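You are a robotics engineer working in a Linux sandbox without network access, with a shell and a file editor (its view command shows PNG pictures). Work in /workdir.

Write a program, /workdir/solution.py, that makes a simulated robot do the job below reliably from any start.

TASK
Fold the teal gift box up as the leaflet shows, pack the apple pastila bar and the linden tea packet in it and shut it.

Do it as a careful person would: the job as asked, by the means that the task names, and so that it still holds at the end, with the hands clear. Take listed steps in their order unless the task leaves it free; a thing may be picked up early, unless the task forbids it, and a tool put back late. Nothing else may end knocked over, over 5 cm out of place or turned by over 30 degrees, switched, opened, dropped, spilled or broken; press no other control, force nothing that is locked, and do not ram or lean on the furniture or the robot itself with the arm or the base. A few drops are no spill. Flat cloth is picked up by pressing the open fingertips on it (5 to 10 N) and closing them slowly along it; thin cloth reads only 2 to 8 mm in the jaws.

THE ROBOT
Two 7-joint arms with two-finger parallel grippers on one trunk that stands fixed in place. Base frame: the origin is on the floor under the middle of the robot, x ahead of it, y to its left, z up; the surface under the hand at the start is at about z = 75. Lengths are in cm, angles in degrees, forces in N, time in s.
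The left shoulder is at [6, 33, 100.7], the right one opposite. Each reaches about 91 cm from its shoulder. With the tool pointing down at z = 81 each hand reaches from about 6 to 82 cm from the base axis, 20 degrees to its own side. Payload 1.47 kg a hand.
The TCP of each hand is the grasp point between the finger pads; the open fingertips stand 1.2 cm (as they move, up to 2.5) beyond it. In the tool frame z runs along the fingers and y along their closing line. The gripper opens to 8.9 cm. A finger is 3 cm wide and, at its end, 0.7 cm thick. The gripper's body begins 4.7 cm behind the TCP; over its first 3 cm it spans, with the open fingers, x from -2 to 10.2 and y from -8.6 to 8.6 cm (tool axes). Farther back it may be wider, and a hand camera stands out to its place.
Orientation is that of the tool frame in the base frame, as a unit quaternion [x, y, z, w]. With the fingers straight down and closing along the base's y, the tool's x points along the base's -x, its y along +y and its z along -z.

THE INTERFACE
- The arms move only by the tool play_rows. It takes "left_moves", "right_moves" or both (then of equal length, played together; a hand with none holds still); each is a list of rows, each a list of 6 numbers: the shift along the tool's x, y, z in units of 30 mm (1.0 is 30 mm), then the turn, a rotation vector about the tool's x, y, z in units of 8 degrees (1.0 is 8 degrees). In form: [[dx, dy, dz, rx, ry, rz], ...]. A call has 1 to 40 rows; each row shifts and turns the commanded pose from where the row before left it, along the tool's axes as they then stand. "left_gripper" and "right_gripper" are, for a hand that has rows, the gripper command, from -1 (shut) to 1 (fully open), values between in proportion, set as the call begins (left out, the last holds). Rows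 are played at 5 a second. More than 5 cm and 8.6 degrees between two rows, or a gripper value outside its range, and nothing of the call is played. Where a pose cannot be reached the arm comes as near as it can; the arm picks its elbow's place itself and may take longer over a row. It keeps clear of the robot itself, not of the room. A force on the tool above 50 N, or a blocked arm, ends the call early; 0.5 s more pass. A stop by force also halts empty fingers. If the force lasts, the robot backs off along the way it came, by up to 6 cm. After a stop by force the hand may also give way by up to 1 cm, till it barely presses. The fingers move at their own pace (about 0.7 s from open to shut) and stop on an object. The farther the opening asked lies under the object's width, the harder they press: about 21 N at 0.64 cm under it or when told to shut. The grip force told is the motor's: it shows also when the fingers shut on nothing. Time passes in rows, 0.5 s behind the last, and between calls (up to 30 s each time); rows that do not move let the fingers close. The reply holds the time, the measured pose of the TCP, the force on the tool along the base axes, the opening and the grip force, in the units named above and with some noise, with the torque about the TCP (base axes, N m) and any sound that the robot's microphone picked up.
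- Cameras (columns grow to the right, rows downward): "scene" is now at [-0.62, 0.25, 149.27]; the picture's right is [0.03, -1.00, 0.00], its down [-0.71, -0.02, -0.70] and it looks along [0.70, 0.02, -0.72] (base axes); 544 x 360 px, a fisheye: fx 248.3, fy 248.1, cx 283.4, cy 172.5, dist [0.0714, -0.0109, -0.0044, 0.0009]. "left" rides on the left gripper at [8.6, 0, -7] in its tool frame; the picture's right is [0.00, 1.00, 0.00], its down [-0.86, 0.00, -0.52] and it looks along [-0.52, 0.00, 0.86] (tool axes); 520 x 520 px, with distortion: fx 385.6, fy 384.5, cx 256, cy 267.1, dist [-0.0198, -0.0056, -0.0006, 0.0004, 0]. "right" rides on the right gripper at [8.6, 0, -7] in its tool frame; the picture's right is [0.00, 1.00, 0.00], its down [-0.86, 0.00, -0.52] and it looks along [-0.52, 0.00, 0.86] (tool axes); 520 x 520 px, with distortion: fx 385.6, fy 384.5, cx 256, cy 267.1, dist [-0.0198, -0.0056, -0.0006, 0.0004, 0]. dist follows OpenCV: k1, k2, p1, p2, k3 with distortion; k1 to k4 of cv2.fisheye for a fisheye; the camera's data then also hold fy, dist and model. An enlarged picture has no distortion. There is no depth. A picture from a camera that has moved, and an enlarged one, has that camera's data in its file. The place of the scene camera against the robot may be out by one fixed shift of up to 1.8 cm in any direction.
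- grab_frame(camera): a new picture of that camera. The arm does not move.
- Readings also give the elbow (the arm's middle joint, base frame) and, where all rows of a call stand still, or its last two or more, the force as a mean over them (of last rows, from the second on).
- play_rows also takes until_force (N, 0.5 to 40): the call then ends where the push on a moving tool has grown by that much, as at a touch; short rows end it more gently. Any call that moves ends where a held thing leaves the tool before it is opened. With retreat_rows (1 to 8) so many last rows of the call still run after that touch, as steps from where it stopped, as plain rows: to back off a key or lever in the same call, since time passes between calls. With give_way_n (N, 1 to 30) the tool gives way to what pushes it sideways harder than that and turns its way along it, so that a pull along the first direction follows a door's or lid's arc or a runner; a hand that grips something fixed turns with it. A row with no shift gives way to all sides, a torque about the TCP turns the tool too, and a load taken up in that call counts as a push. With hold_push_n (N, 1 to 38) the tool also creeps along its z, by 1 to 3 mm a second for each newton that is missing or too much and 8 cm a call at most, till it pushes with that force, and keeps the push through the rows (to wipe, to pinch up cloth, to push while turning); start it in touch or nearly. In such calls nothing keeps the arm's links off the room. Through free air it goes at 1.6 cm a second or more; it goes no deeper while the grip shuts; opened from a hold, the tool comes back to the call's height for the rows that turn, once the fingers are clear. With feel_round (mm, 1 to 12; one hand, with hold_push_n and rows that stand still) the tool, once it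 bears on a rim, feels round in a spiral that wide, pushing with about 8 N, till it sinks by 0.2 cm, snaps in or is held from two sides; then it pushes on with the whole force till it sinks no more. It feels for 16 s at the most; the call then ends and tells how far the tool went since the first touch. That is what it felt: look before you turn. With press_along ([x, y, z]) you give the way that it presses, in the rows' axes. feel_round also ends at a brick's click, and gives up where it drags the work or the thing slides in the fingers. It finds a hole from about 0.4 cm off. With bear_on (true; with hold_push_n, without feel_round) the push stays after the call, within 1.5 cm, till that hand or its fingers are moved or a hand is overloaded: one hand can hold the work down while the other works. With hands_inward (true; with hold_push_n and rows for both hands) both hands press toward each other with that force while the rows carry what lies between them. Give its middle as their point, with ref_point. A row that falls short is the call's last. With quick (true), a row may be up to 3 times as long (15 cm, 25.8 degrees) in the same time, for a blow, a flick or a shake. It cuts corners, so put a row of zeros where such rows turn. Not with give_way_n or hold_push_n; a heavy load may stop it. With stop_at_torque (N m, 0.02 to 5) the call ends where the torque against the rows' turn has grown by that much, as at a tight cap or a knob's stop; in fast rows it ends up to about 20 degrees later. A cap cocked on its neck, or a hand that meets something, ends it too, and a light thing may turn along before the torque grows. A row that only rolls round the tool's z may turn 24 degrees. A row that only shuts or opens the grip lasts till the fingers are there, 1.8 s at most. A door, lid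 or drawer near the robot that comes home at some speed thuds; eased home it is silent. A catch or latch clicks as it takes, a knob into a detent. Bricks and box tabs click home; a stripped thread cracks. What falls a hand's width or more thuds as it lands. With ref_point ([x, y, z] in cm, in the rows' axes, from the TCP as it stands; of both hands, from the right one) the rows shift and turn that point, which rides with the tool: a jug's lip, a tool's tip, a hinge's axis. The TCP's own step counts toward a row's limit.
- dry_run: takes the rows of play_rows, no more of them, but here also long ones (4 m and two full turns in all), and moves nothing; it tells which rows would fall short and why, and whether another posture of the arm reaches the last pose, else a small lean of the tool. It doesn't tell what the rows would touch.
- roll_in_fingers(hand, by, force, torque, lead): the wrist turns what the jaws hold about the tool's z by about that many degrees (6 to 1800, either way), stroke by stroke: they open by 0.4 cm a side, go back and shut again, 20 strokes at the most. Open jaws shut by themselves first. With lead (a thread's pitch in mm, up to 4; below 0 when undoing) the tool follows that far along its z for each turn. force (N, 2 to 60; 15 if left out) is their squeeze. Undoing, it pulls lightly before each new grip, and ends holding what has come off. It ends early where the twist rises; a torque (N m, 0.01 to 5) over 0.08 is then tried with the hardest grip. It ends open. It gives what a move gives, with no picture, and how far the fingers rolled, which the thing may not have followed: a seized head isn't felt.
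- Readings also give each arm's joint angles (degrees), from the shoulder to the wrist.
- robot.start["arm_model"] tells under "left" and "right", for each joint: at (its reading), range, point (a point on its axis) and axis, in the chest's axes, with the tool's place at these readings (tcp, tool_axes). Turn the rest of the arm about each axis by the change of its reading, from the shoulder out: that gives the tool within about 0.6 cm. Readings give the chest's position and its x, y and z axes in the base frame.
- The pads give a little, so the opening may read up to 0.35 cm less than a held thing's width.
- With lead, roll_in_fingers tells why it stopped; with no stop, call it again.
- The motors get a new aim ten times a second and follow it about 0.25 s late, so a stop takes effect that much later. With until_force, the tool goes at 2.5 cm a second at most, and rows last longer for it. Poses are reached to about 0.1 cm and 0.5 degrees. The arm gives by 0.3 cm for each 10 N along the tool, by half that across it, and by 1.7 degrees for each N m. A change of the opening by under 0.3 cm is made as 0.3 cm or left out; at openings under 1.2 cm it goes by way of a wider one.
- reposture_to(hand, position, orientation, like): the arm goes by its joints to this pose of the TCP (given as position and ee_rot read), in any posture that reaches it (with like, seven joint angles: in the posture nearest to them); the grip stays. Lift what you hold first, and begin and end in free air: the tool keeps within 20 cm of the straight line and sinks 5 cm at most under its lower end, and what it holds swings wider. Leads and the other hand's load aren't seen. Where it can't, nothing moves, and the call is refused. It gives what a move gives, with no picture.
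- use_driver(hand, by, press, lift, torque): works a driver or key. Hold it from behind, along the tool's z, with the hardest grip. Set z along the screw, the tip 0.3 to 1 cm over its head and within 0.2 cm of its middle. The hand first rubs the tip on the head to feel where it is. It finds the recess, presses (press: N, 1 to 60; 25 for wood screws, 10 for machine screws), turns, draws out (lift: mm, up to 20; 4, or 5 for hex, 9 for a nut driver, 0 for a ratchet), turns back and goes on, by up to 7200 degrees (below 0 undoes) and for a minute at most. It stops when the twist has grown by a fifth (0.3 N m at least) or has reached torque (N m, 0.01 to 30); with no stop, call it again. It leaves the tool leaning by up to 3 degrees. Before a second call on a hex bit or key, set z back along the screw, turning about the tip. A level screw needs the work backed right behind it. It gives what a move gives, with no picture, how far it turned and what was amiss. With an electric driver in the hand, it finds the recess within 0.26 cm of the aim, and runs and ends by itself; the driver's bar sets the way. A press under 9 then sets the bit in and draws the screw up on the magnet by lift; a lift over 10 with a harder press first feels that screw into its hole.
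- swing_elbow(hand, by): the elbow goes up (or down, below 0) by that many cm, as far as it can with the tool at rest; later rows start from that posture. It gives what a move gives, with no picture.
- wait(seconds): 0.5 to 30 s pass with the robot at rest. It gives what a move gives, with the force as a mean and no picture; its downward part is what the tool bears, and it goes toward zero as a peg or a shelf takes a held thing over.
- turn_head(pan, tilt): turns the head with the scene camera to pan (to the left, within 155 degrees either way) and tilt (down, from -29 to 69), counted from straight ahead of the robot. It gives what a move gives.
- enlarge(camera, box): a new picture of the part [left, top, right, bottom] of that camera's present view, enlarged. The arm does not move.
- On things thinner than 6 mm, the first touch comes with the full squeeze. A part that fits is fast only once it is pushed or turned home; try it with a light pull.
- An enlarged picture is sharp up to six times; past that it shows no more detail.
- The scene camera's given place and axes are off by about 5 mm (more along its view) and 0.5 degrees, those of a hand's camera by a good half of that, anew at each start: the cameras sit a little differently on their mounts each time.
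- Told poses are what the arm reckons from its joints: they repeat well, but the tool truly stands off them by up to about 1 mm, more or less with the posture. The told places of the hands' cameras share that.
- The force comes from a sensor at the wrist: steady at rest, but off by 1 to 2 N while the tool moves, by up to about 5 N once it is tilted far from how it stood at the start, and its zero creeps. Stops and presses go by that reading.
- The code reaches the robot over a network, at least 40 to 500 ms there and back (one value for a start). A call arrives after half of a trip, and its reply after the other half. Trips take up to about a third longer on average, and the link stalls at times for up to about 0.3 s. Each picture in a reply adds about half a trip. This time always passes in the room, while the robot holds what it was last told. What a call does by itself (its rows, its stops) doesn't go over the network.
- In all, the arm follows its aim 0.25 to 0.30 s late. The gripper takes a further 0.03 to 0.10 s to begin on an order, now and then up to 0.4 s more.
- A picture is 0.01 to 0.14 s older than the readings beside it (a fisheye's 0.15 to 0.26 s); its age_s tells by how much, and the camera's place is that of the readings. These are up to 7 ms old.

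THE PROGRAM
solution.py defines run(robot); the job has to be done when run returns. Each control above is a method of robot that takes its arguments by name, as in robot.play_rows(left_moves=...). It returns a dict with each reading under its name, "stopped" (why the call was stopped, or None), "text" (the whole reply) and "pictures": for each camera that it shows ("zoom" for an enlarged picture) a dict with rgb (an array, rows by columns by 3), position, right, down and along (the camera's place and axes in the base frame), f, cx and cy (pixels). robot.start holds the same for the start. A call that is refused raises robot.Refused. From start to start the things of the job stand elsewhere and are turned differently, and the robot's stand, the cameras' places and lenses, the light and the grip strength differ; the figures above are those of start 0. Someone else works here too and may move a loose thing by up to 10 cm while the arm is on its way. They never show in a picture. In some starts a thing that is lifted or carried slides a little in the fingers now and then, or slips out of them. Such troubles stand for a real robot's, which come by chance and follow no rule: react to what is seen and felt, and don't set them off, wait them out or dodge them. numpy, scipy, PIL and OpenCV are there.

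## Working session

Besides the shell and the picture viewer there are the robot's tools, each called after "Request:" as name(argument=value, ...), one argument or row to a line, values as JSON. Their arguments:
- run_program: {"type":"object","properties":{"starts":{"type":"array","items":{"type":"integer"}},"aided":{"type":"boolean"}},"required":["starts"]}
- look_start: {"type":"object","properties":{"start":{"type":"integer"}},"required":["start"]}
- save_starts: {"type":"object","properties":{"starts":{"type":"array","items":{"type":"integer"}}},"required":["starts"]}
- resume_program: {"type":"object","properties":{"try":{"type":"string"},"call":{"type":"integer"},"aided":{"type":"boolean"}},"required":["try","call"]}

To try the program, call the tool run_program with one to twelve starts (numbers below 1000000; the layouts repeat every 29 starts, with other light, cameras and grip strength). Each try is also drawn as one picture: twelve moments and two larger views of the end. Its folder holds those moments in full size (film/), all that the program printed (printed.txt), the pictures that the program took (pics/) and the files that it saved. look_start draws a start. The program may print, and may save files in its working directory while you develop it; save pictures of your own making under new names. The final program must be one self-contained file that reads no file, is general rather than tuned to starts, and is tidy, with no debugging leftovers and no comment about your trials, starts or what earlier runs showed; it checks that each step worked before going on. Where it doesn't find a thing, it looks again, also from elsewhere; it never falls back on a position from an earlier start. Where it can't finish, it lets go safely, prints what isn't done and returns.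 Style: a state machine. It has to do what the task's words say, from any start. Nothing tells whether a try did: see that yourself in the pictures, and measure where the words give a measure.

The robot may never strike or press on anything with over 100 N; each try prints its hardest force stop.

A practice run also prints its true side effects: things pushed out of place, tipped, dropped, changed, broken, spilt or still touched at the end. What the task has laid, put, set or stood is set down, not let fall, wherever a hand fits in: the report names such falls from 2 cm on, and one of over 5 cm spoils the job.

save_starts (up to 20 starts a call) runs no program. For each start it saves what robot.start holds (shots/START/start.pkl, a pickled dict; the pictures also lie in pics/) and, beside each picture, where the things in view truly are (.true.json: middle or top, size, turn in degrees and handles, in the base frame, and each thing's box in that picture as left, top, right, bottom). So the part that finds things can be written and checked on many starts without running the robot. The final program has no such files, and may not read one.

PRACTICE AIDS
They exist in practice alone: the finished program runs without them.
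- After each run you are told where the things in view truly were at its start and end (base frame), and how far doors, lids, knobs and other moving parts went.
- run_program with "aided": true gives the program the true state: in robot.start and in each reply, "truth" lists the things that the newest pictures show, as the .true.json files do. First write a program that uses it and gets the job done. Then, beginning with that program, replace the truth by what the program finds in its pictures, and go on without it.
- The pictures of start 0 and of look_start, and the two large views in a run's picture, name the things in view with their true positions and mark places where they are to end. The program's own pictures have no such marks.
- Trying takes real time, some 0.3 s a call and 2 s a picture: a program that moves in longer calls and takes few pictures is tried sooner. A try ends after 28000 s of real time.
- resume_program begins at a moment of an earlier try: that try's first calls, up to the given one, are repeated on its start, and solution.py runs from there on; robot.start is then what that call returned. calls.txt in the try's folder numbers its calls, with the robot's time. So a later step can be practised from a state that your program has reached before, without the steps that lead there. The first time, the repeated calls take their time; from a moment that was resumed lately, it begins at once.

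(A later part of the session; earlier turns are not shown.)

View /workdir/runs/003_start0/pics/001_zoom.png

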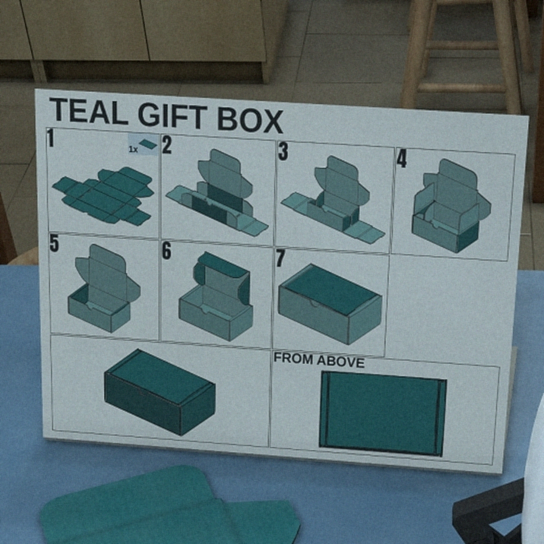

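View /workdir/runs/003_start0/pics/006_zoom.png

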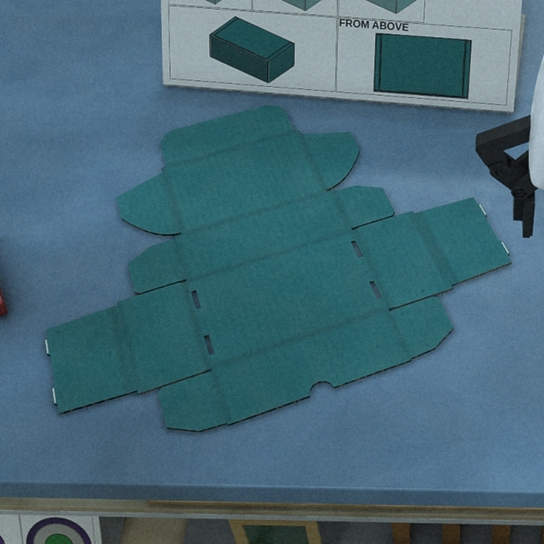

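View /workdir/runs/003_start0/film.png

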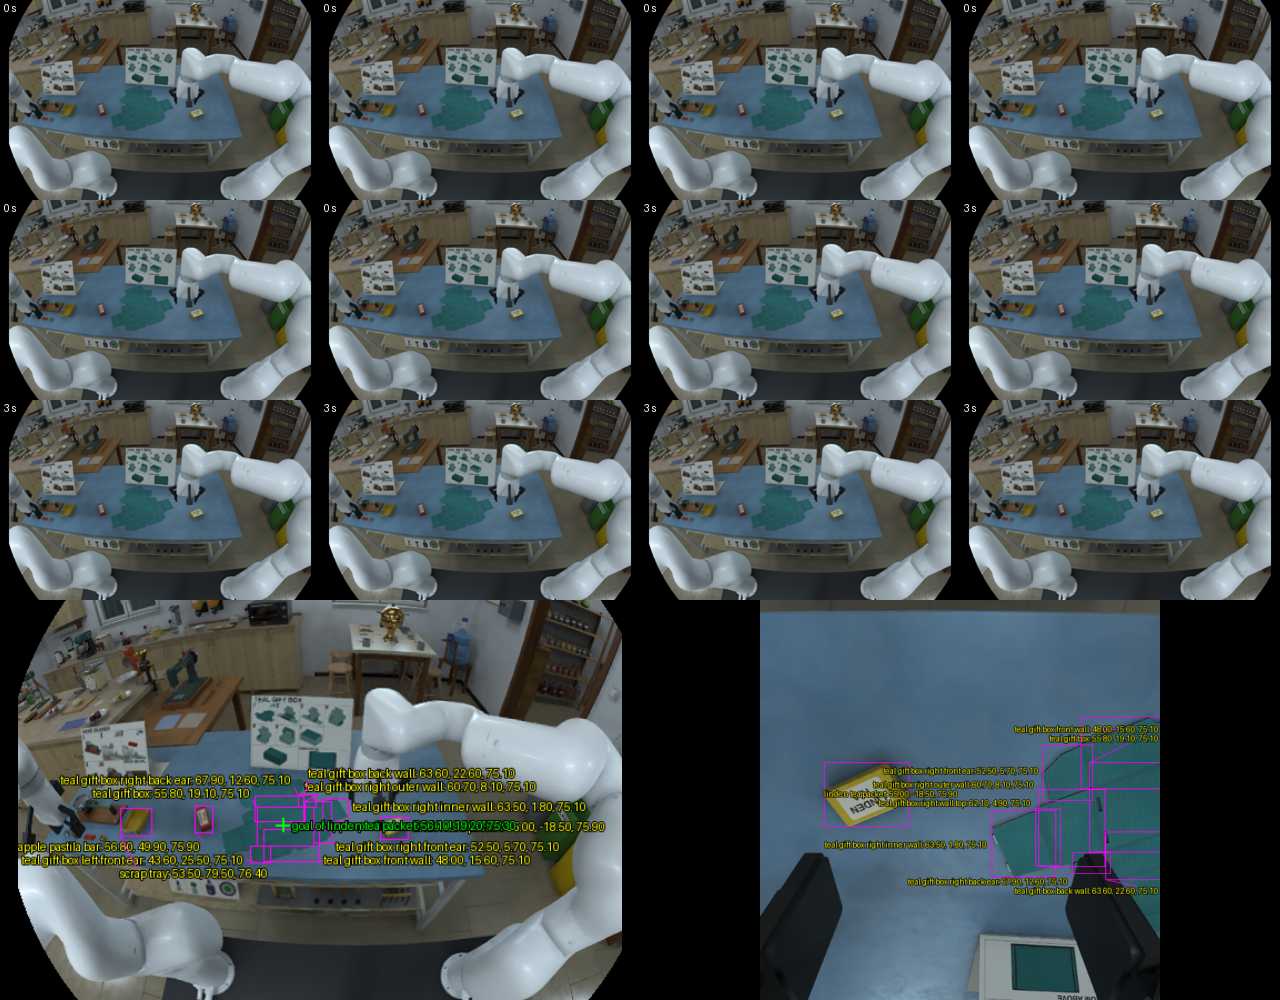

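```bash
cd /workdir; python3 -c "
from PIL import Image
ims=[Image.open(f'runs/003_start0/pics/00{i}_zoom.png') for i in (2,3,4,5)]
print([i.size for i in ims])
W=Image.new('RGB',(1088,1088))
for k,i in enumerate(ims): W.paste(i,((k%2)*544,(k//2)*544))
W=W.resize((1500,1500),Image.LANCZOS)
W.save('pics/leaf.png')
W=Image.new('RGB',(544*4,360*5))
for s in range(20):
    W.paste(Image.open(f'shots/{s}/pics/000_scene.png'),((s%4)*544,(s//4)*360))
W.save('pics/all.png')
"
```

```text
[(544, 544), (544, 544), (544, 544), (544, 544)]
```

View /workdir/pics/leaf.png

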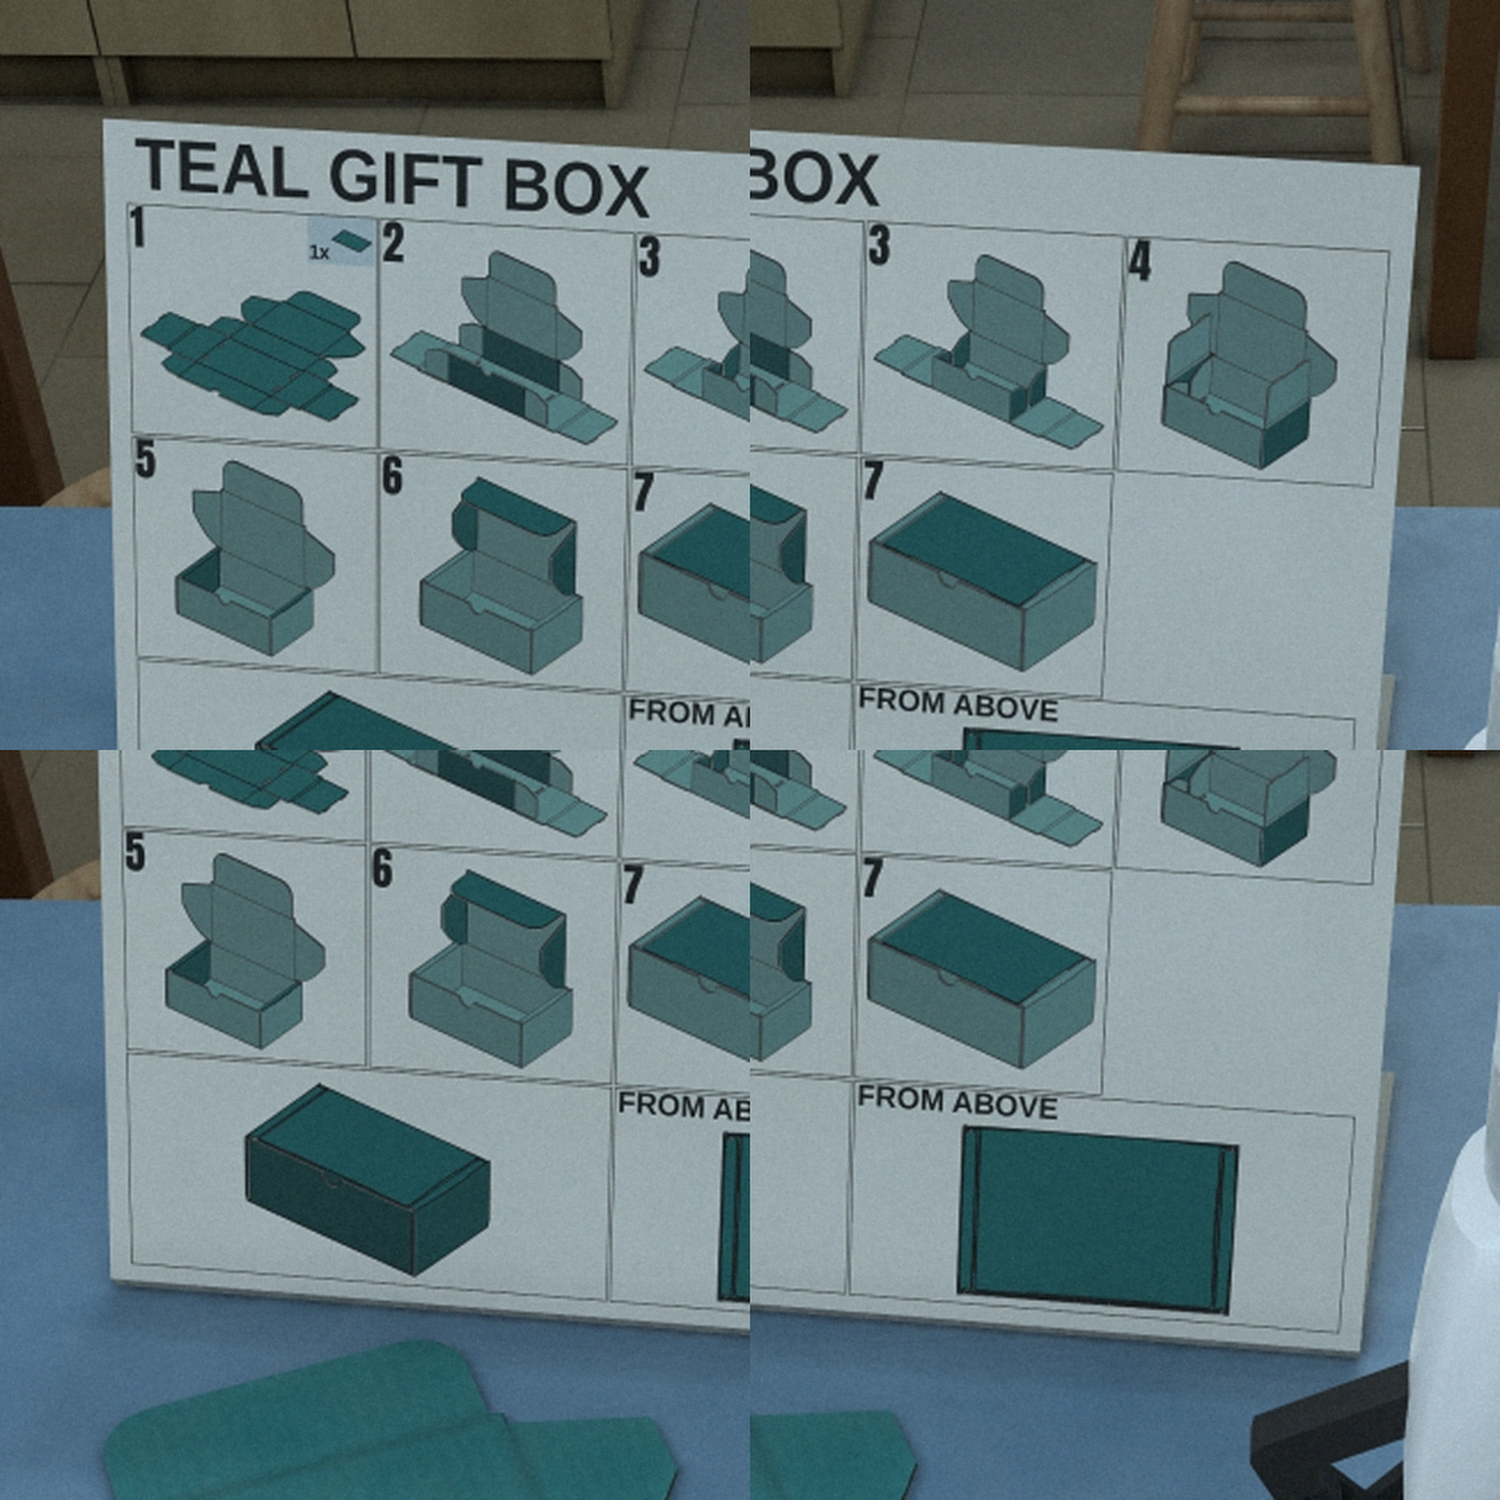

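View /workdir/pics/all.png

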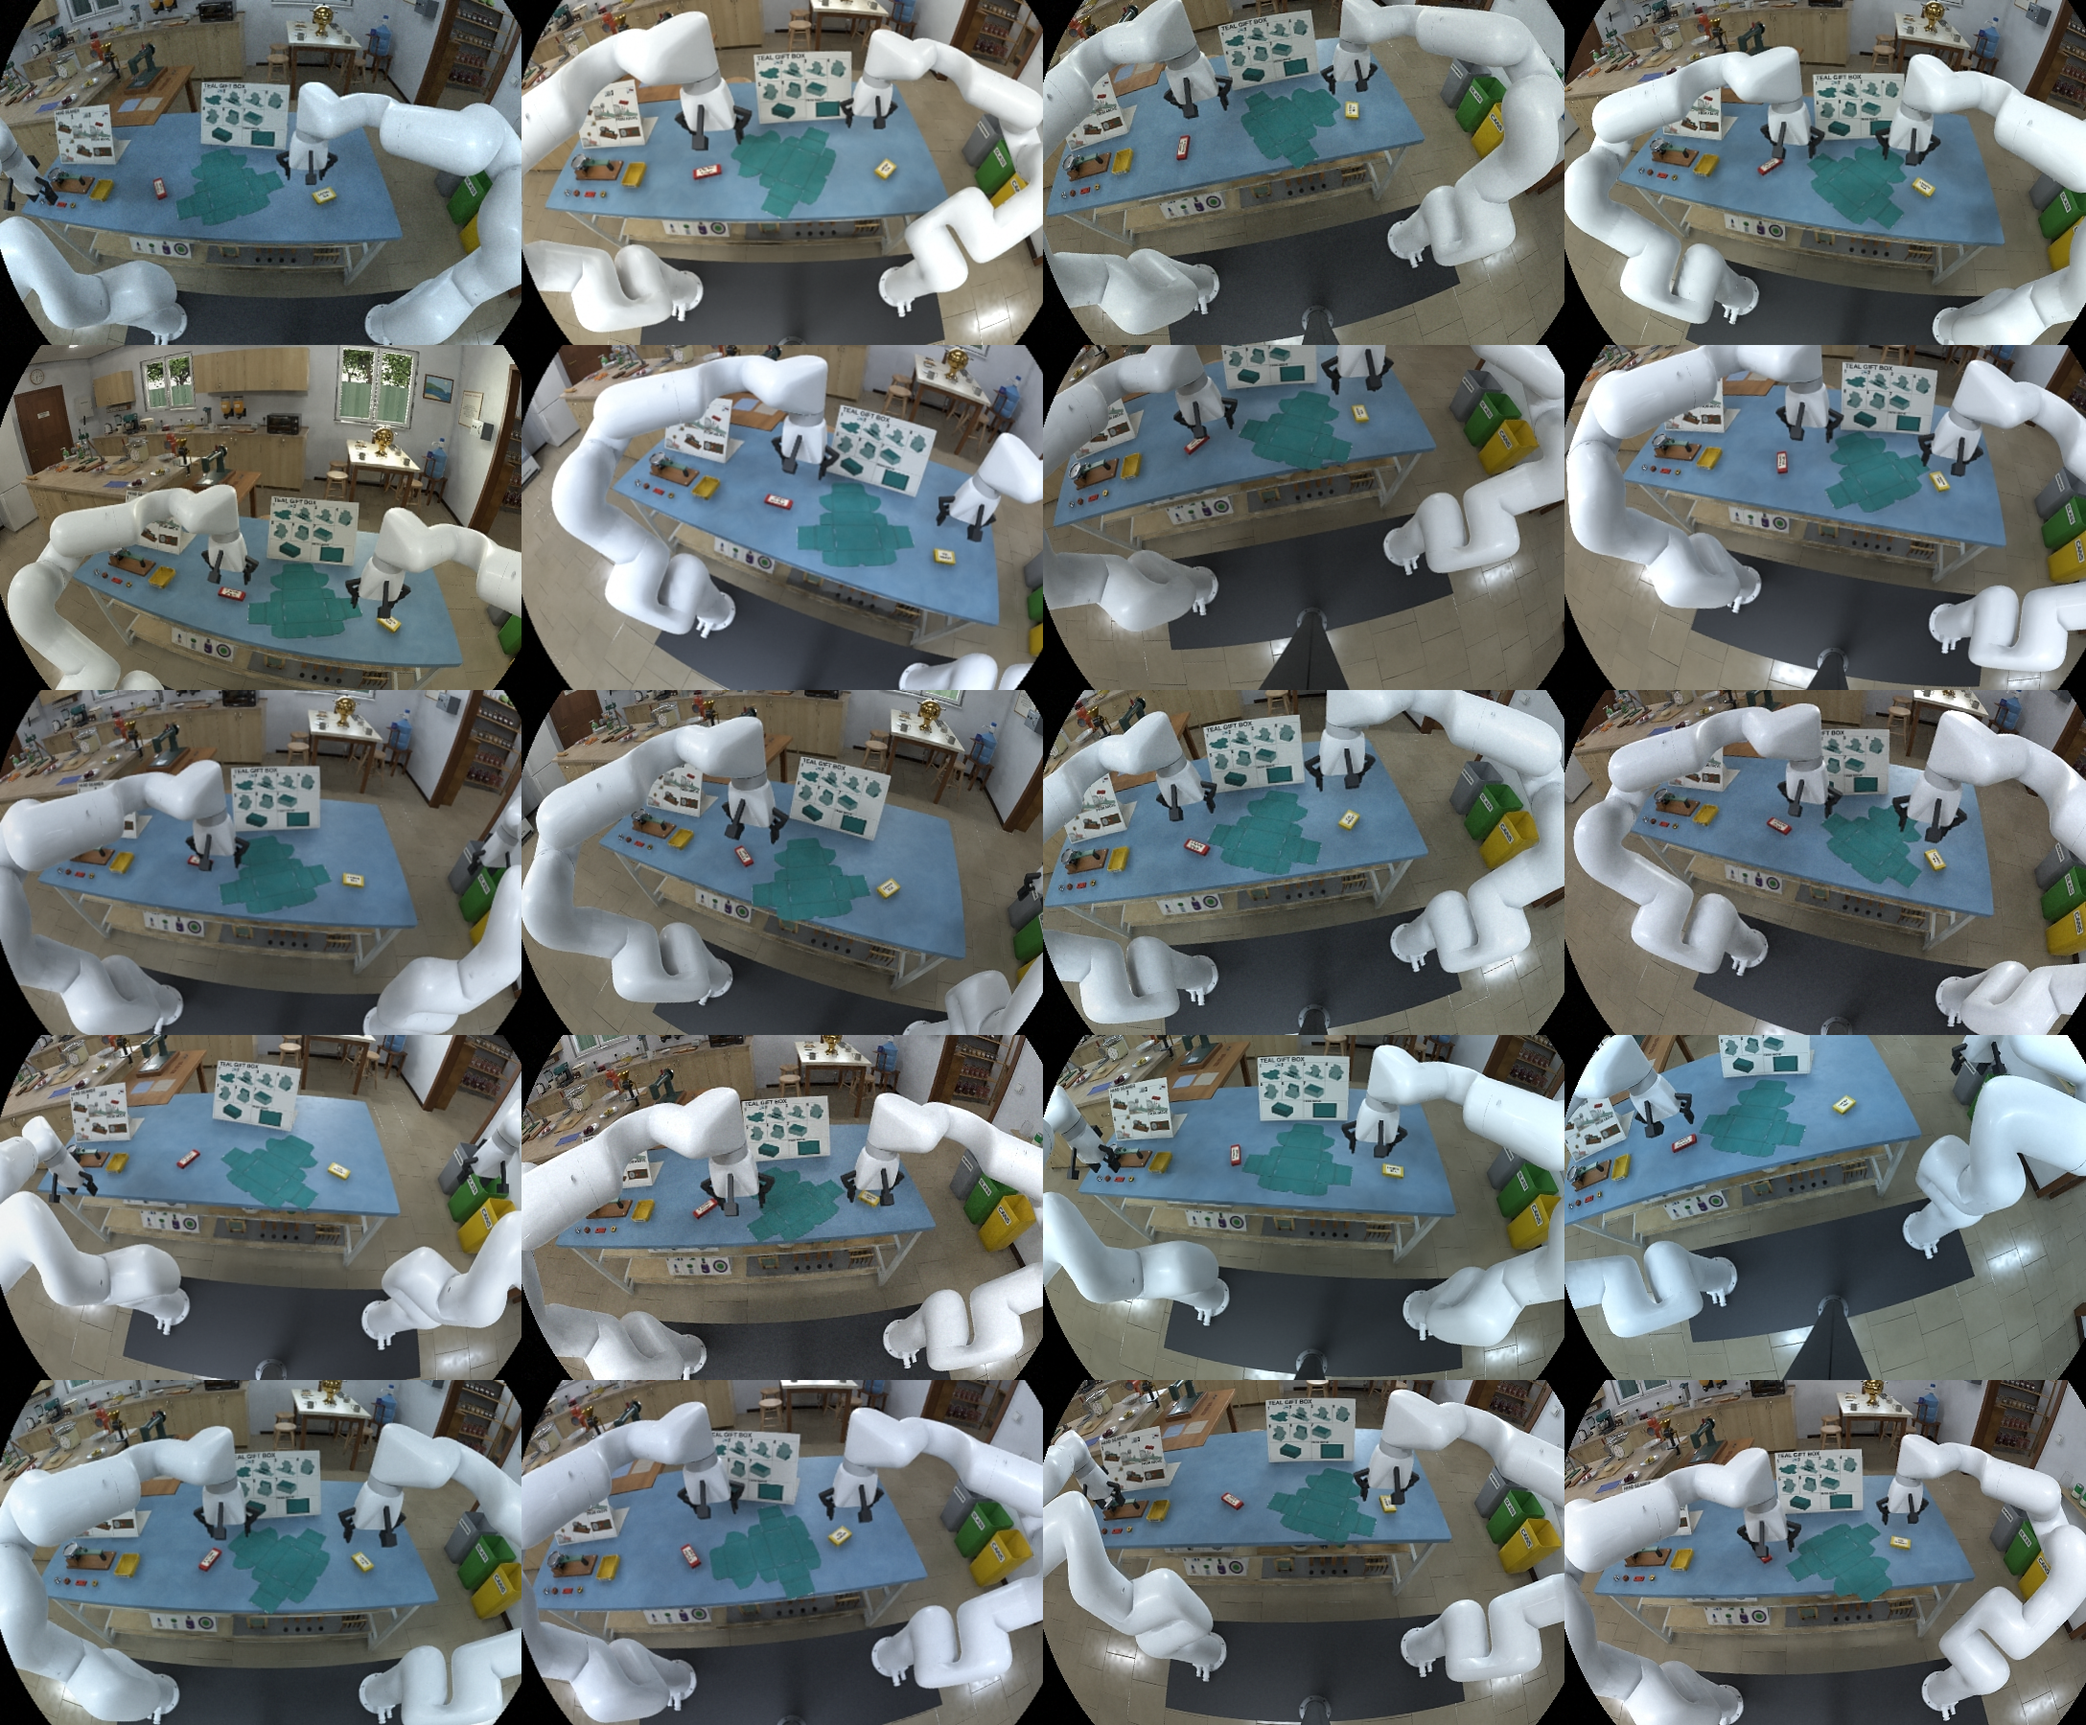

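```bash
cd /workdir; python3 -c "
import pkgutil
print([m.name for m in pkgutil.iter_modules() if 'site-packages' in str(m.module_finder)])
import cv2,scipy,numpy; print(cv2.__version__,scipy.__version__,numpy.__version__)"; which gcc g++ cc
python3 - <<'E'
import json,glob,collections,numpy as np
acc=collections.defaultdict(list)
for s in range(20):
    th={}
    for c in ['scene','left','right']:
        for t in json.load(open(f'shots/{s}/pics/000_{c}.true.json'))['things']: th[t['name']]=t
    b=th['teal gift box']; a=np.radians(b['yaw']); R=np.array([[np.cos(a),-np.sin(a),0],[np.sin(a),np.cos(a),0],[0,0,1]]); c=np.array(b['centre'])
    for n,t in th.items():
        if 'pivot' in t:
            h=R.T@(np.array(t['handles'][0])-c) if 'handles' in t else np.zeros(3)
            acc[n].append(np.r_[R.T@(np.array(t['pivot'])-c),R.T@(np.array(t['centre'])-c),R.T@np.array(t['axis']),h,t['shut_open']])
np.set_printoptions(precision=2,suppress=True,linewidth=200)
for n,v in acc.items(): print(n,len(v),np.mean(v,0))
E
```

```text
['OpenGL', 'PIL', 'absl', 'etils', 'fsspec', 'glfw', 'importlib_resources', 'mujoco', 'numpy', 'scipy', 'typing_extensions', 'zipp']
4.12.0 1.16.1 2.3.5
teal gift box right front ear 17 [ 8.49 -8.62  0.   10.88 -8.41  0.    0.   -1.    0.   12.69 -8.02  0.   90.    0.  ]
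teal gift box right inner wall 15 [15.81  0.02  0.   18.9   0.03  0.    0.   -1.    0.   21.24  0.03  0.   90.    0.  ]
teal gift box right wall top 15 [15.13  0.02  0.   15.48  0.03  0.    0.   -1.    0.    0.    0.    0.   90.    0.  ]
teal gift box right outer wall 17 [ 8.83  0.    0.   12.    0.01  0.    0.   -1.    0.    0.    0.    0.   90.    0.  ]
teal gift box front wall 18 [-0.   -5.41  0.   -0.01 -8.52  0.   -1.    0.    0.    0.    0.    0.   90.    0.  ]
teal gift box right back ear 15 [ 8.49  8.62  0.   10.85  8.41  0.    0.   -1.    0.   12.69  8.03  0.   90.    0.  ]
teal gift box left front ear 17 [ -8.5   -8.63   0.   -10.88  -8.42   0.     0.     1.     0.   -12.69  -8.03   0.    90.     0.  ]
teal gift box back wall 14 [ 0.01  5.4   0.   -0.02  8.55  0.    1.    0.    0.    0.    0.    0.   90.    0.  ]
teal gift box left outer wall 17 [ -8.83  -0.02   0.   -12.01  -0.01   0.     0.     1.     0.     0.     0.     0.    90.     0.  ]
teal gift box left inner wall 14 [-15.83  -0.03   0.   -18.91  -0.02   0.    -0.     1.     0.   -21.25  -0.03   0.    90.     0.  ]
teal gift box left back ear 15 [ -8.51   8.6    0.   -10.9    8.39   0.    -0.     1.     0.   -12.71   8.     0.    90.     0.  ]
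teal gift box left wall top 15 [-15.13  -0.01   0.   -15.5   -0.02   0.     0.     1.     0.     0.     0.     0.    90.     0.  ]
teal gift box left lid wing 10 [ -7.72  16.75   0.   -10.04  16.94   0.    -0.     1.     0.   -12.31  17.99   0.    90.     0.  ]
teal gift box right lid wing 7 [ 7.69 16.77  0.   10.03 16.94  0.   -0.   -1.    0.   12.31 18.    0.   90.    0.  ]
teal gift box lid 8 [-0.02 11.71  0.   -0.01 16.95  0.    1.   -0.    0.    0.    0.    0.   90.    0.  ]
teal gift box tuck flap 4 [-0.04 22.15  0.   -0.06 24.96  0.    1.    0.    0.   -0.09 26.95  0.   90.    0.  ]which: no gcc in (/usr/local/sbin:/usr/local/bin:/usr/sbin:/usr/bin:/sbin:/bin)
which: no g++ in (/usr/local/sbin:/usr/local/bin:/usr/sbin:/usr/bin:/sbin:/bin)
which: no cc in (/usr/local/sbin:/usr/local/bin:/usr/sbin:/usr/bin:/sbin:/bin)
```

```bash
mkdir -p /workdir/dev; cd /workdir; cat > dev/lib.py <<'E'
import numpy as np
from scipy.spatial.transform import Rotation as Rot
np.set_printoptions(precision=2,suppress=True,linewidth=200)
def unit(v):
    v=np.asarray(v,float); return v/np.linalg.norm(v)
def rz(a): return Rot.from_euler('z',a,degrees=True).as_matrix()
def ry(a): return Rot.from_euler('y',a,degrees=True).as_matrix()
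def rx(a): return Rot.from_euler('x',a,degrees=True).as_matrix()
def frame(z,x):
    z=unit(z); x=np.asarray(x,float); x=unit(x-z*(x@z)); return np.c_[x,np.cross(z,x),z]
DOWN=frame([0,0,-1],[-1,0,0])
class Bot:
    def __init__(s,robot):
        s.r=robot; s.last=robot.start; s.cmd={}; s.truth={}
        s.note(robot.start)
        for h in('left','right'): s.cmd[h]=s.pose(h)
    def note(s,r):
        if 'left_position' in r: s.last=r
        for t in r.get('truth') or []: s.truth[t['name'].replace('teal gift box ','')]=t
        s.seen=[t['name'].replace('teal gift box ','') for t in r.get('truth') or []]
        return r
    def pose(s,h):
        return np.array(s.last[h+'_position'],float),Rot.from_quat(s.last[h+'_ee_rot']).as_matrix()
    def force(s,h): return np.array(s.last[h+'_ft_force'])
    def rows(s,h,way,n):
        p,R=s.cmd[h]; out=[]
        for (q,Q),k in zip(way,n):
            p0,R0=p,R; rv=Rot.from_matrix(R0.T@Q).as_rotvec()
            for i in range(1,k+1):
                pn=p0+(np.asarray(q)-p0)*i/k; Rn=R0@Rot.from_rotvec(rv*i/k).as_matrix()
                out.append([float(v) for v in np.r_[R.T@(pn-p)/3,np.degrees(Rot.from_matrix(R.T@Rn).as_rotvec())/8]]); p,R=pn,Rn
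        return out
    def go(s,left=None,right=None,step=3.,turn=7.,lg=None,rg=None,still=0,**kw):
        W={h:(w if isinstance(w,list) else [w]) for h,w in(('left',left),('right',right)) if w is not None}
        m=max(len(w) for w in W.values()); n=[1]*m
        for h,w in W.items():
            while len(w)<m: w.append(w[-1])
            p,R=s.cmd[h]
            for i,(q,Q) in enumerate(w):
                n[i]=max(n[i],int(np.ceil(np.linalg.norm(np.asarray(q)-p)/step-1e-6)),int(np.ceil(np.degrees(Rot.from_matrix(R.T@Q).magnitude())/turn-1e-6))); p,R=np.asarray(q),Q
        rows={h:s.rows(h,w,n)+[[0.]*6]*still for h,w in W.items()}
        N=sum(n)+still
        for i in range(0,N,40):
            a={h+'_moves':v[i:i+40] for h,v in rows.items()}
            if lg is not None: a['left_gripper']=lg
            if rg is not None: a['right_gripper']=rg
            r=s.note(s.r.play_rows(**a,**kw))
            if r['stopped']: break
        for h,w in W.items():
            p,R=s.pose(h)
            e=np.linalg.norm(p-w[-1][0])
            if r['stopped'] or e>1.0 or 'hold_push_n' in kw or 'give_way_n' in kw:
                print('  !',h,'stopped:',r['stopped'],'err',p-w[-1][0],{k:v for k,v in r.items() if 'short' in k}); s.cmd[h]=(p,R)
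            else: s.cmd[h]=(np.asarray(w[-1][0],float),w[-1][1])
        for k in r:
            if 'sound' in k or 'heard' in k: print('  sound',r[k])
        return r
    def grip(s,h,w,n=1):
        return s.go(**{h:s.cmd[h],h[0]+'g':w/8.9*2-1},still=n-1)
    def show(s,tag=''):
        print(tag,'t',s.last['clock'],*[f"| {h[0]} {s.pose(h)[0]} F {s.force(h)} w {s.last[h+'_gripper_width']} g {s.last[h+'_grasp_force']}" for h in('left','right')])
    def box(s):
        b=s.truth['teal gift box']; return np.array([*b['centre'][:2],75.0]),rz(b['yaw'])
    def angles(s):
        b=s.truth['teal gift box']
        print('   box',b['centre'],b['yaw'],b['tilt'],{n:t['now'] for n,t in s.truth.items() if 'now' in t and n in s.seen and abs(t['now'])>0.5})
    def pic(s,c): return s.note(s.r.grab_frame(camera=c))['pictures'][c]
    def zoom(s,c,box): return s.note(s.r.enlarge(camera=c,box=[int(v) for v in box]))['pictures']['zoom']
E
cat > solution.py <<'E'
import sys,os
print(os.getcwd(),os.listdir('.'))
sys.path.insert(0,'/workdir/dev')
from lib import *
def run(robot):
    b=Bot(robot); c,B=b.box(); b.show(); print(b.seen)
    p,R=b.cmd['right']
    for i in range(3):
        b.go(right=(p+[0,0,3*(i+1)],R)); b.show('up')
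    b.note(robot.wait(seconds=1)); b.show('wait')
    for i in range(3):
        b.go(right=b.cmd['right']); b.show('zero')
    Rv=DOWN@ry(31.1)
    print(Rv@np.array([-.517,0,.856]))
    cam=c+B@np.array([0,8,48])
    b.go(right=(cam-Rv@np.array([8.6,0,-7]),Rv),still=2); b.show('view')
    q=b.pic('right'); print({k:v for k,v in q.items() if k!='rgb'}); print(b.seen)
    for x in (30,260):
        for y in (30,260): b.zoom('right',[x,y,x+230,y+230]); print(b.seen)
E
```

```text
(no output)
```

Request:
run_program(
  starts=[5],
  aided=true,
)

```text
start 5: the program ran to its end; ended at 10 s after 13 calls; force stops 0; side effects: none; picture: runs/004_start5/film.png
truly, at the start (base frame, cm): teal gift box middle [49.0, -1.4, 75.1], turned -69.0 degrees; apple pastila bar middle [53.2, 32.0, 75.9], turned -88.0 degrees; teal gift box inside top [49.4, -1.3, 75.3], turned -69.0 degrees; linden tea packet middle [51.8, -35.9, 75.9], turned 99.0 degrees; teal gift box right front ear middle [45.1, -14.6, 75.1], turned to -0.0 degrees (shut 90.0, open 0.0); teal gift box right inner wall middle [55.9, -19.0, 75.1], turned to 0.0 degrees (shut 90.0, open 0.0); teal gift box right wall top middle [54.7, -15.8, 75.1], turned to 0.0 degrees (shut 90.0, open 0.0); teal gift box right outer wall middle [53.4, -12.6, 75.1], turned to -0.0 degrees (shut 90.0, open 0.0); teal gift box left inner wall middle [42.1, 16.2, 75.1], turned to 0.0 degrees (shut 90.0, open 0.0); teal gift box left wall top middle [43.3, 13.0, 75.1], turned to 0.0 degrees (shut 90.0, open 0.0); teal gift box left outer wall middle [44.6, 9.8, 75.1], turned to -0.0 degrees (shut 90.0, open 0.0); teal gift box front wall middle [41.1, -4.5, 75.1], turned to 0.0 degrees (shut 90.0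, open 0.0); teal gift box left back ear middle [52.9, 11.8, 75.1], turned to 0.0 degrees (shut 90.0, open 0.0); teal gift box left front ear middle [37.2, 5.7, 75.1], turned to -0.0 degrees (shut 90.0, open 0.0); teal gift box right back ear middle [60.8, -8.4, 75.1], turned to 0.0 degrees (shut 90.0, open 0.0); teal gift box left lid wing middle [61.1, 14.1, 75.1], turned to 0.0 degrees (shut 90.0, open 0.0)
truly, at the end (base frame, cm): teal gift box middle [49.0, -1.4, 75.1], turned -69.0 degrees; apple pastila bar middle [53.2, 32.0, 75.9], turned -88.0 degrees; teal gift box inside top [49.4, -1.3, 75.3], turned -69.0 degrees; linden tea packet middle [51.8, -35.9, 75.9], turned 99.0 degrees; teal gift box left inner wall middle [42.1, 16.2, 75.1], turned to 0.0 degrees (shut 90.0, open 0.0); teal gift box left wall top middle [43.3, 13.0, 75.1], turned to 0.0 degrees (shut 90.0, open 0.0); teal gift box left outer wall middle [44.6, 9.8, 75.1], turned to -0.0 degrees (shut 90.0, open 0.0); teal gift box left back ear middle [52.9, 11.8, 75.1], turned to 0.0 degrees (shut 90.0, open 0.0); teal gift box left front ear middle [37.2, 5.7, 75.1], turned to -0.0 degrees (shut 90.0, open 0.0); teal gift box right outer wall middle [53.4, -12.6, 75.1], turned to -0.0 degrees (shut 90.0, open 0.0); teal gift box left lid wing middle [61.1, 14.1, 75.1], turned to 0.0 degrees (shut 90.0, open 0.0); teal gift box right wall top middle [54.7, -15.8, 75.1], turned to 0.0 degrees (shut 90.0, open 0.0); teal gift box right back ear middle [60.8, -8.4, 75.1], turned to 0.0 degrees (shut 90.0, open 0.0); teal gift box right front ear middle [45.1, -14.6, 75.1], turned to -0.0 degrees (shut 90.0, open 0.0); teal gift box right inner wall middle [55.9, -19.0, 75.1], turned to 0.0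 degrees (shut 90.0, open 0.0); teal gift box back wall middle [57.0, 1.7, 75.1], turned to -0.0 degrees (shut 90.0, open 0.0)
truly, parts that move: teal gift box right front ear turns from 90 (shut) to 0 (open) degrees: -0 at the start, -0 to -0 on the way, -0 at the end; teal gift box right inner wall turns from 90 (shut) to 0 (open) degrees: 0 at the start, 0 to 0 on the way, 0 at the end; teal gift box right wall top turns from 90 (shut) to 0 (open) degrees: 0 at the start, 0 to 0 on the way, 0 at the end; teal gift box right outer wall turns from 90 (shut) to 0 (open) degrees: -0 at the start, -0 to -0 on the way, -0 at the end; teal gift box left inner wall turns from 90 (shut) to 0 (open) degrees: 0 at the start, 0 to 0 on the way, 0 at the end; teal gift box left wall top turns from 90 (shut) to 0 (open) degrees: 0 at the start, 0 to 0 on the way, 0 at the end; teal gift box left outer wall turns from 90 (shut) to 0 (open) degrees: -0 at the start, -0 to -0 on the way, -0 at the end; teal gift box front wall turns from 90 (shut) to 0 (open) degrees: 0 at the start, 0 to 0 on the way, 0 at the end
0.2] w 8.89 g 0.0 | r [ 43.76 -25.14 111.4 ] F [-0.3  0.   0. ] w 8.89 g 0.0
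wait t 4.2 | l [ 42.45  18.5  107.11] F [ 0.2 -0.1  0.1] w 8.89 g 0.1 | r [ 43.77 -25.15 111.37] F [-0.1  0.1  0.1] w 8.89 g 0.1
zero t 5.0 | l [ 42.45  18.5  107.11] F [0.2 0.  0.1] w 8.89 g 0.1 | r [ 43.77 -25.14 111.37] F [-0.1  0.2  0. ] w 8.89 g 0.0
zero t 5.9 | l [ 42.45  18.5  107.11] F [ 0.1 -0.1  0. ] w 8.89 g 0.1 | r [ 43.77 -25.15 111.37] F [-0.1  0.1  0. ] w 8.89 g 0.0
zero t 6.7 | l [ 42.45  18.5  107.11] F [ 0.2 -0.1  0.1] w 8.89 g 0.1 | r [ 43.77 -25.15 111.37] F [-0.2  0.   0.2] w 8.89 g 0.0
[ 0.  0. -1.]
  ! right stopped: None err [ -6.58 -10.61  -0.56] {}
view t 9.2 | l [ 42.45  18.5  107.12] F [0.5 0.2 0.2] w 8.89 g 0.1 | r [ 53.64  -9.14 112.  ] F [-0.5  0.1  0.5] w 8.89 g 0.0
{'position': array([ 47.69,  -9.19, 121.35]), 'right': array([-0.,  1.,  0.]), 'down': array([0.98, 0.  , 0.21]), 'along': array([ 0.21,  0.  , -0.98]), 'f': 385.6, 'cx': 256.0, 'cy': 267.1, 'fy': 384.5, 'dist': array([-0.02, -0.01, -0.  ,  0.  ,  0.  ]), 'model': 'radial', 'age_s': 0.045}
['teal gift box', 'apple pastila bar', 'inside', 'linden tea packet', 'left inner wall', 'left wall top', 'left outer wall', 'left back ear', 'left front ear', 'right outer wall', 'left lid wing', 'right wall top', 'right back ear', 'right front ear', 'right inner wall', 'back wall']
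['teal gift box', 'apple pastila bar', 'inside', 'linden tea packet', 'left inner wall', 'left wall top', 'left outer wall', 'left back ear', 'left front ear', 'right outer wall', 'left lid wing', 'right wall top', 'right back ear', 'right front ear', 'right inner wall', 'back wall']
['teal gift box', 'apple pastila bar', 'inside', 'linden tea packet', 'left inner wall', 'left wall top', 'left outer wall', 'left back ear', 'left front ear', 'right outer wall', 'left lid wing', 'right wall top', 'right back ear', 'right front ear', 'right inner wall', 'back wall']
['teal gift box', 'apple pastila bar', 'inside', 'linden tea packet', 'left inner wall', 'left wall top', 'left outer wall', 'left back ear', 'left front ear', 'right outer wall', 'left lid wing', 'right wall top', 'right back ear', 'right front ear', 'right inner wall', 'back wall']
['teal gift box', 'apple pastila bar', 'inside', 'linden tea packet', 'left inner wall', 'left wall top', 'left outer wall', 'left back ear', 'left front ear', 'right outer wall', 'left lid wing', 'right wall top', 'right back ear', 'right front ear', 'right inner wall', 'back wall']
```

```bash
cd /workdir; head -8 runs/004_start5/printed.txt | cut -c1-250; cat runs/004_start5/calls.txt | tr '\n' ';'; python3 -c "
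from PIL import Image
print(Image.open('runs/004_start5/film/11_10s.png').size)"; ls runs/004_start5/film
```

```text
/workdir/runs/004_start5 ['.link', 'solution.py', 'printed.txt', 'pics']
 t 0.0 | l [ 42.45  18.5  107.11] F [0. 0. 0.] w 8.89 g 0.1 | r [ 43.81 -25.12 102.37] F [0. 0. 0.] w 8.89 g 0.1
['teal gift box', 'apple pastila bar', 'inside', 'linden tea packet', 'right front ear', 'right inner wall', 'right wall top', 'right outer wall', 'left inner wall', 'left wall top', 'left outer wall', 'front wall', 'left back ear', 'left front ear',
up t 0.8 | l [ 42.46  18.51 107.11] F [0.  0.1 0.1] w 8.89 g 0.0 | r [ 43.82 -25.14 105.35] F [0.1 0.5 0.1] w 8.89 g 0.0
up t 1.7 | l [ 42.45  18.51 107.11] F [ 0.1 -0.1  0.1] w 8.89 g 0.0 | r [ 43.75 -25.09 108.36] F [-0.2  0.2  0.1] w 8.89 g 0.0
up t 2.6 | l [ 42.45  18.5  107.12] F [ 0.  -0.1  0.2] w 8.89 g 0.0 | r [ 43.76 -25.14 111.4 ] F [-0.3  0.   0. ] w 8.89 g 0.0
wait t 4.2 | l [ 42.45  18.5  107.11] F [ 0.2 -0.1  0.1] w 8.89 g 0.1 | r [ 43.77 -25.15 111.37] F [-0.1  0.1  0.1] w 8.89 g 0.1
zero t 5.0 | l [ 42.45  18.5  107.11] F [0.2 0.  0.1] w 8.89 g 0.1 | r [ 43.77 -25.14 111.37] F [-0.1  0.2  0. ] w 8.89 g 0.0
1 0.8 s play_rows;2 1.7 s play_rows;3 2.6 s play_rows;4 4.2 s wait;5 5.0 s play_rows;6 5.9 s play_rows;7 6.7 s play_rows;8 9.2 s play_rows;9 9.3 s grab_frame;10 9.4 s enlarge;11 9.6 s enlarge;12 9.7 s enlarge;13 9.9 s enlarge;(640, 400)
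00_0s.png
01_0s.png
02_0s.png
03_6s.png
04_6s.png
05_6s.png
06_6s.png
07_6s.png
08_6s.png
09_10s.png
10_10s.png
11_10s.png
```

View /workdir/runs/004_start5/film/11_10s.png

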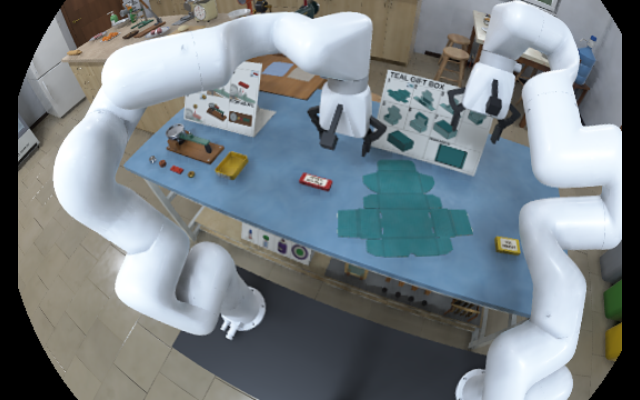

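```bash
cd /workdir; python3 - <<'E'
s=open('dev/lib.py').read()
s=s.replace("""{k:v for k,v in r.items() if 'short' in k}); s.cmd""","""s.extra(r)); s.cmd""")
s=s.replace("""    def grip(s""","""    def extra(s,r):
        return [l for l in r['text'].split('\\n') if not l.startswith(('clock','left_','right_','chest','head','left joints allow','right joints allow'))]
    def post(s,h,p,R,like=None):
        kw={} if like is None else {'like':[float(v) for v in like]}
        r=s.note(s.r.reposture_to(hand=h,position=[float(v) for v in p],orientation=[float(v) for v in Rot.from_matrix(R).as_quat()],**kw))
        s.cmd[h]=(np.asarray(p,float),R); print('post',h,s.pose(h)[0]-p,r[h+'_joint angles'],s.extra(r)); return r
    def grip(s""")
open('dev/lib.py','w').write(s)
E
cat > solution.py <<'E'
import sys,os
sys.path.insert(0,'/workdir/dev')
from lib import *
def run(robot):
    b=Bot(robot); c,B=b.box()
    print(b.last['right_joint angles'],b.last['left_joint angles'])
    b.go(left=([35,45,105],DOWN))
    Rv=DOWN@ry(31.1)
    cam=c+B@np.array([0,8,48])
    b.go(right=(cam-Rv@np.array([8.6,0,-7]),Rv),still=2); b.show('view');print(b.last['right_joint angles'])
    q=b.pic('right')
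    for x in (30,260):
        for y in (30,260): b.zoom('right',[x,y,x+230,y+230])
    # gripper views
    b.go(right=([50,-12,100],DOWN)); b.show()
    for Rr in (DOWN,rz(90)@DOWN):
        b.go(right=([50,-12,100],Rr))
        Rl=frame([0,-1,0],[0,0,1])@ry(31.1)
        b.go(left=(np.array([50,38,106])-Rl@np.array([8.6,0,-7]),Rl),still=2); b.show(); print(b.last['left_joint angles'],b.last['right_ee_rot'])
        for w in (8.9,4,0):
            b.grip('right',w,5); b.show()
            b.zoom('left',[156,167,356,367])
        b.zoom('left',[216,267,296,347])
        b.pic('left')
E
```

```text
(no output)
```

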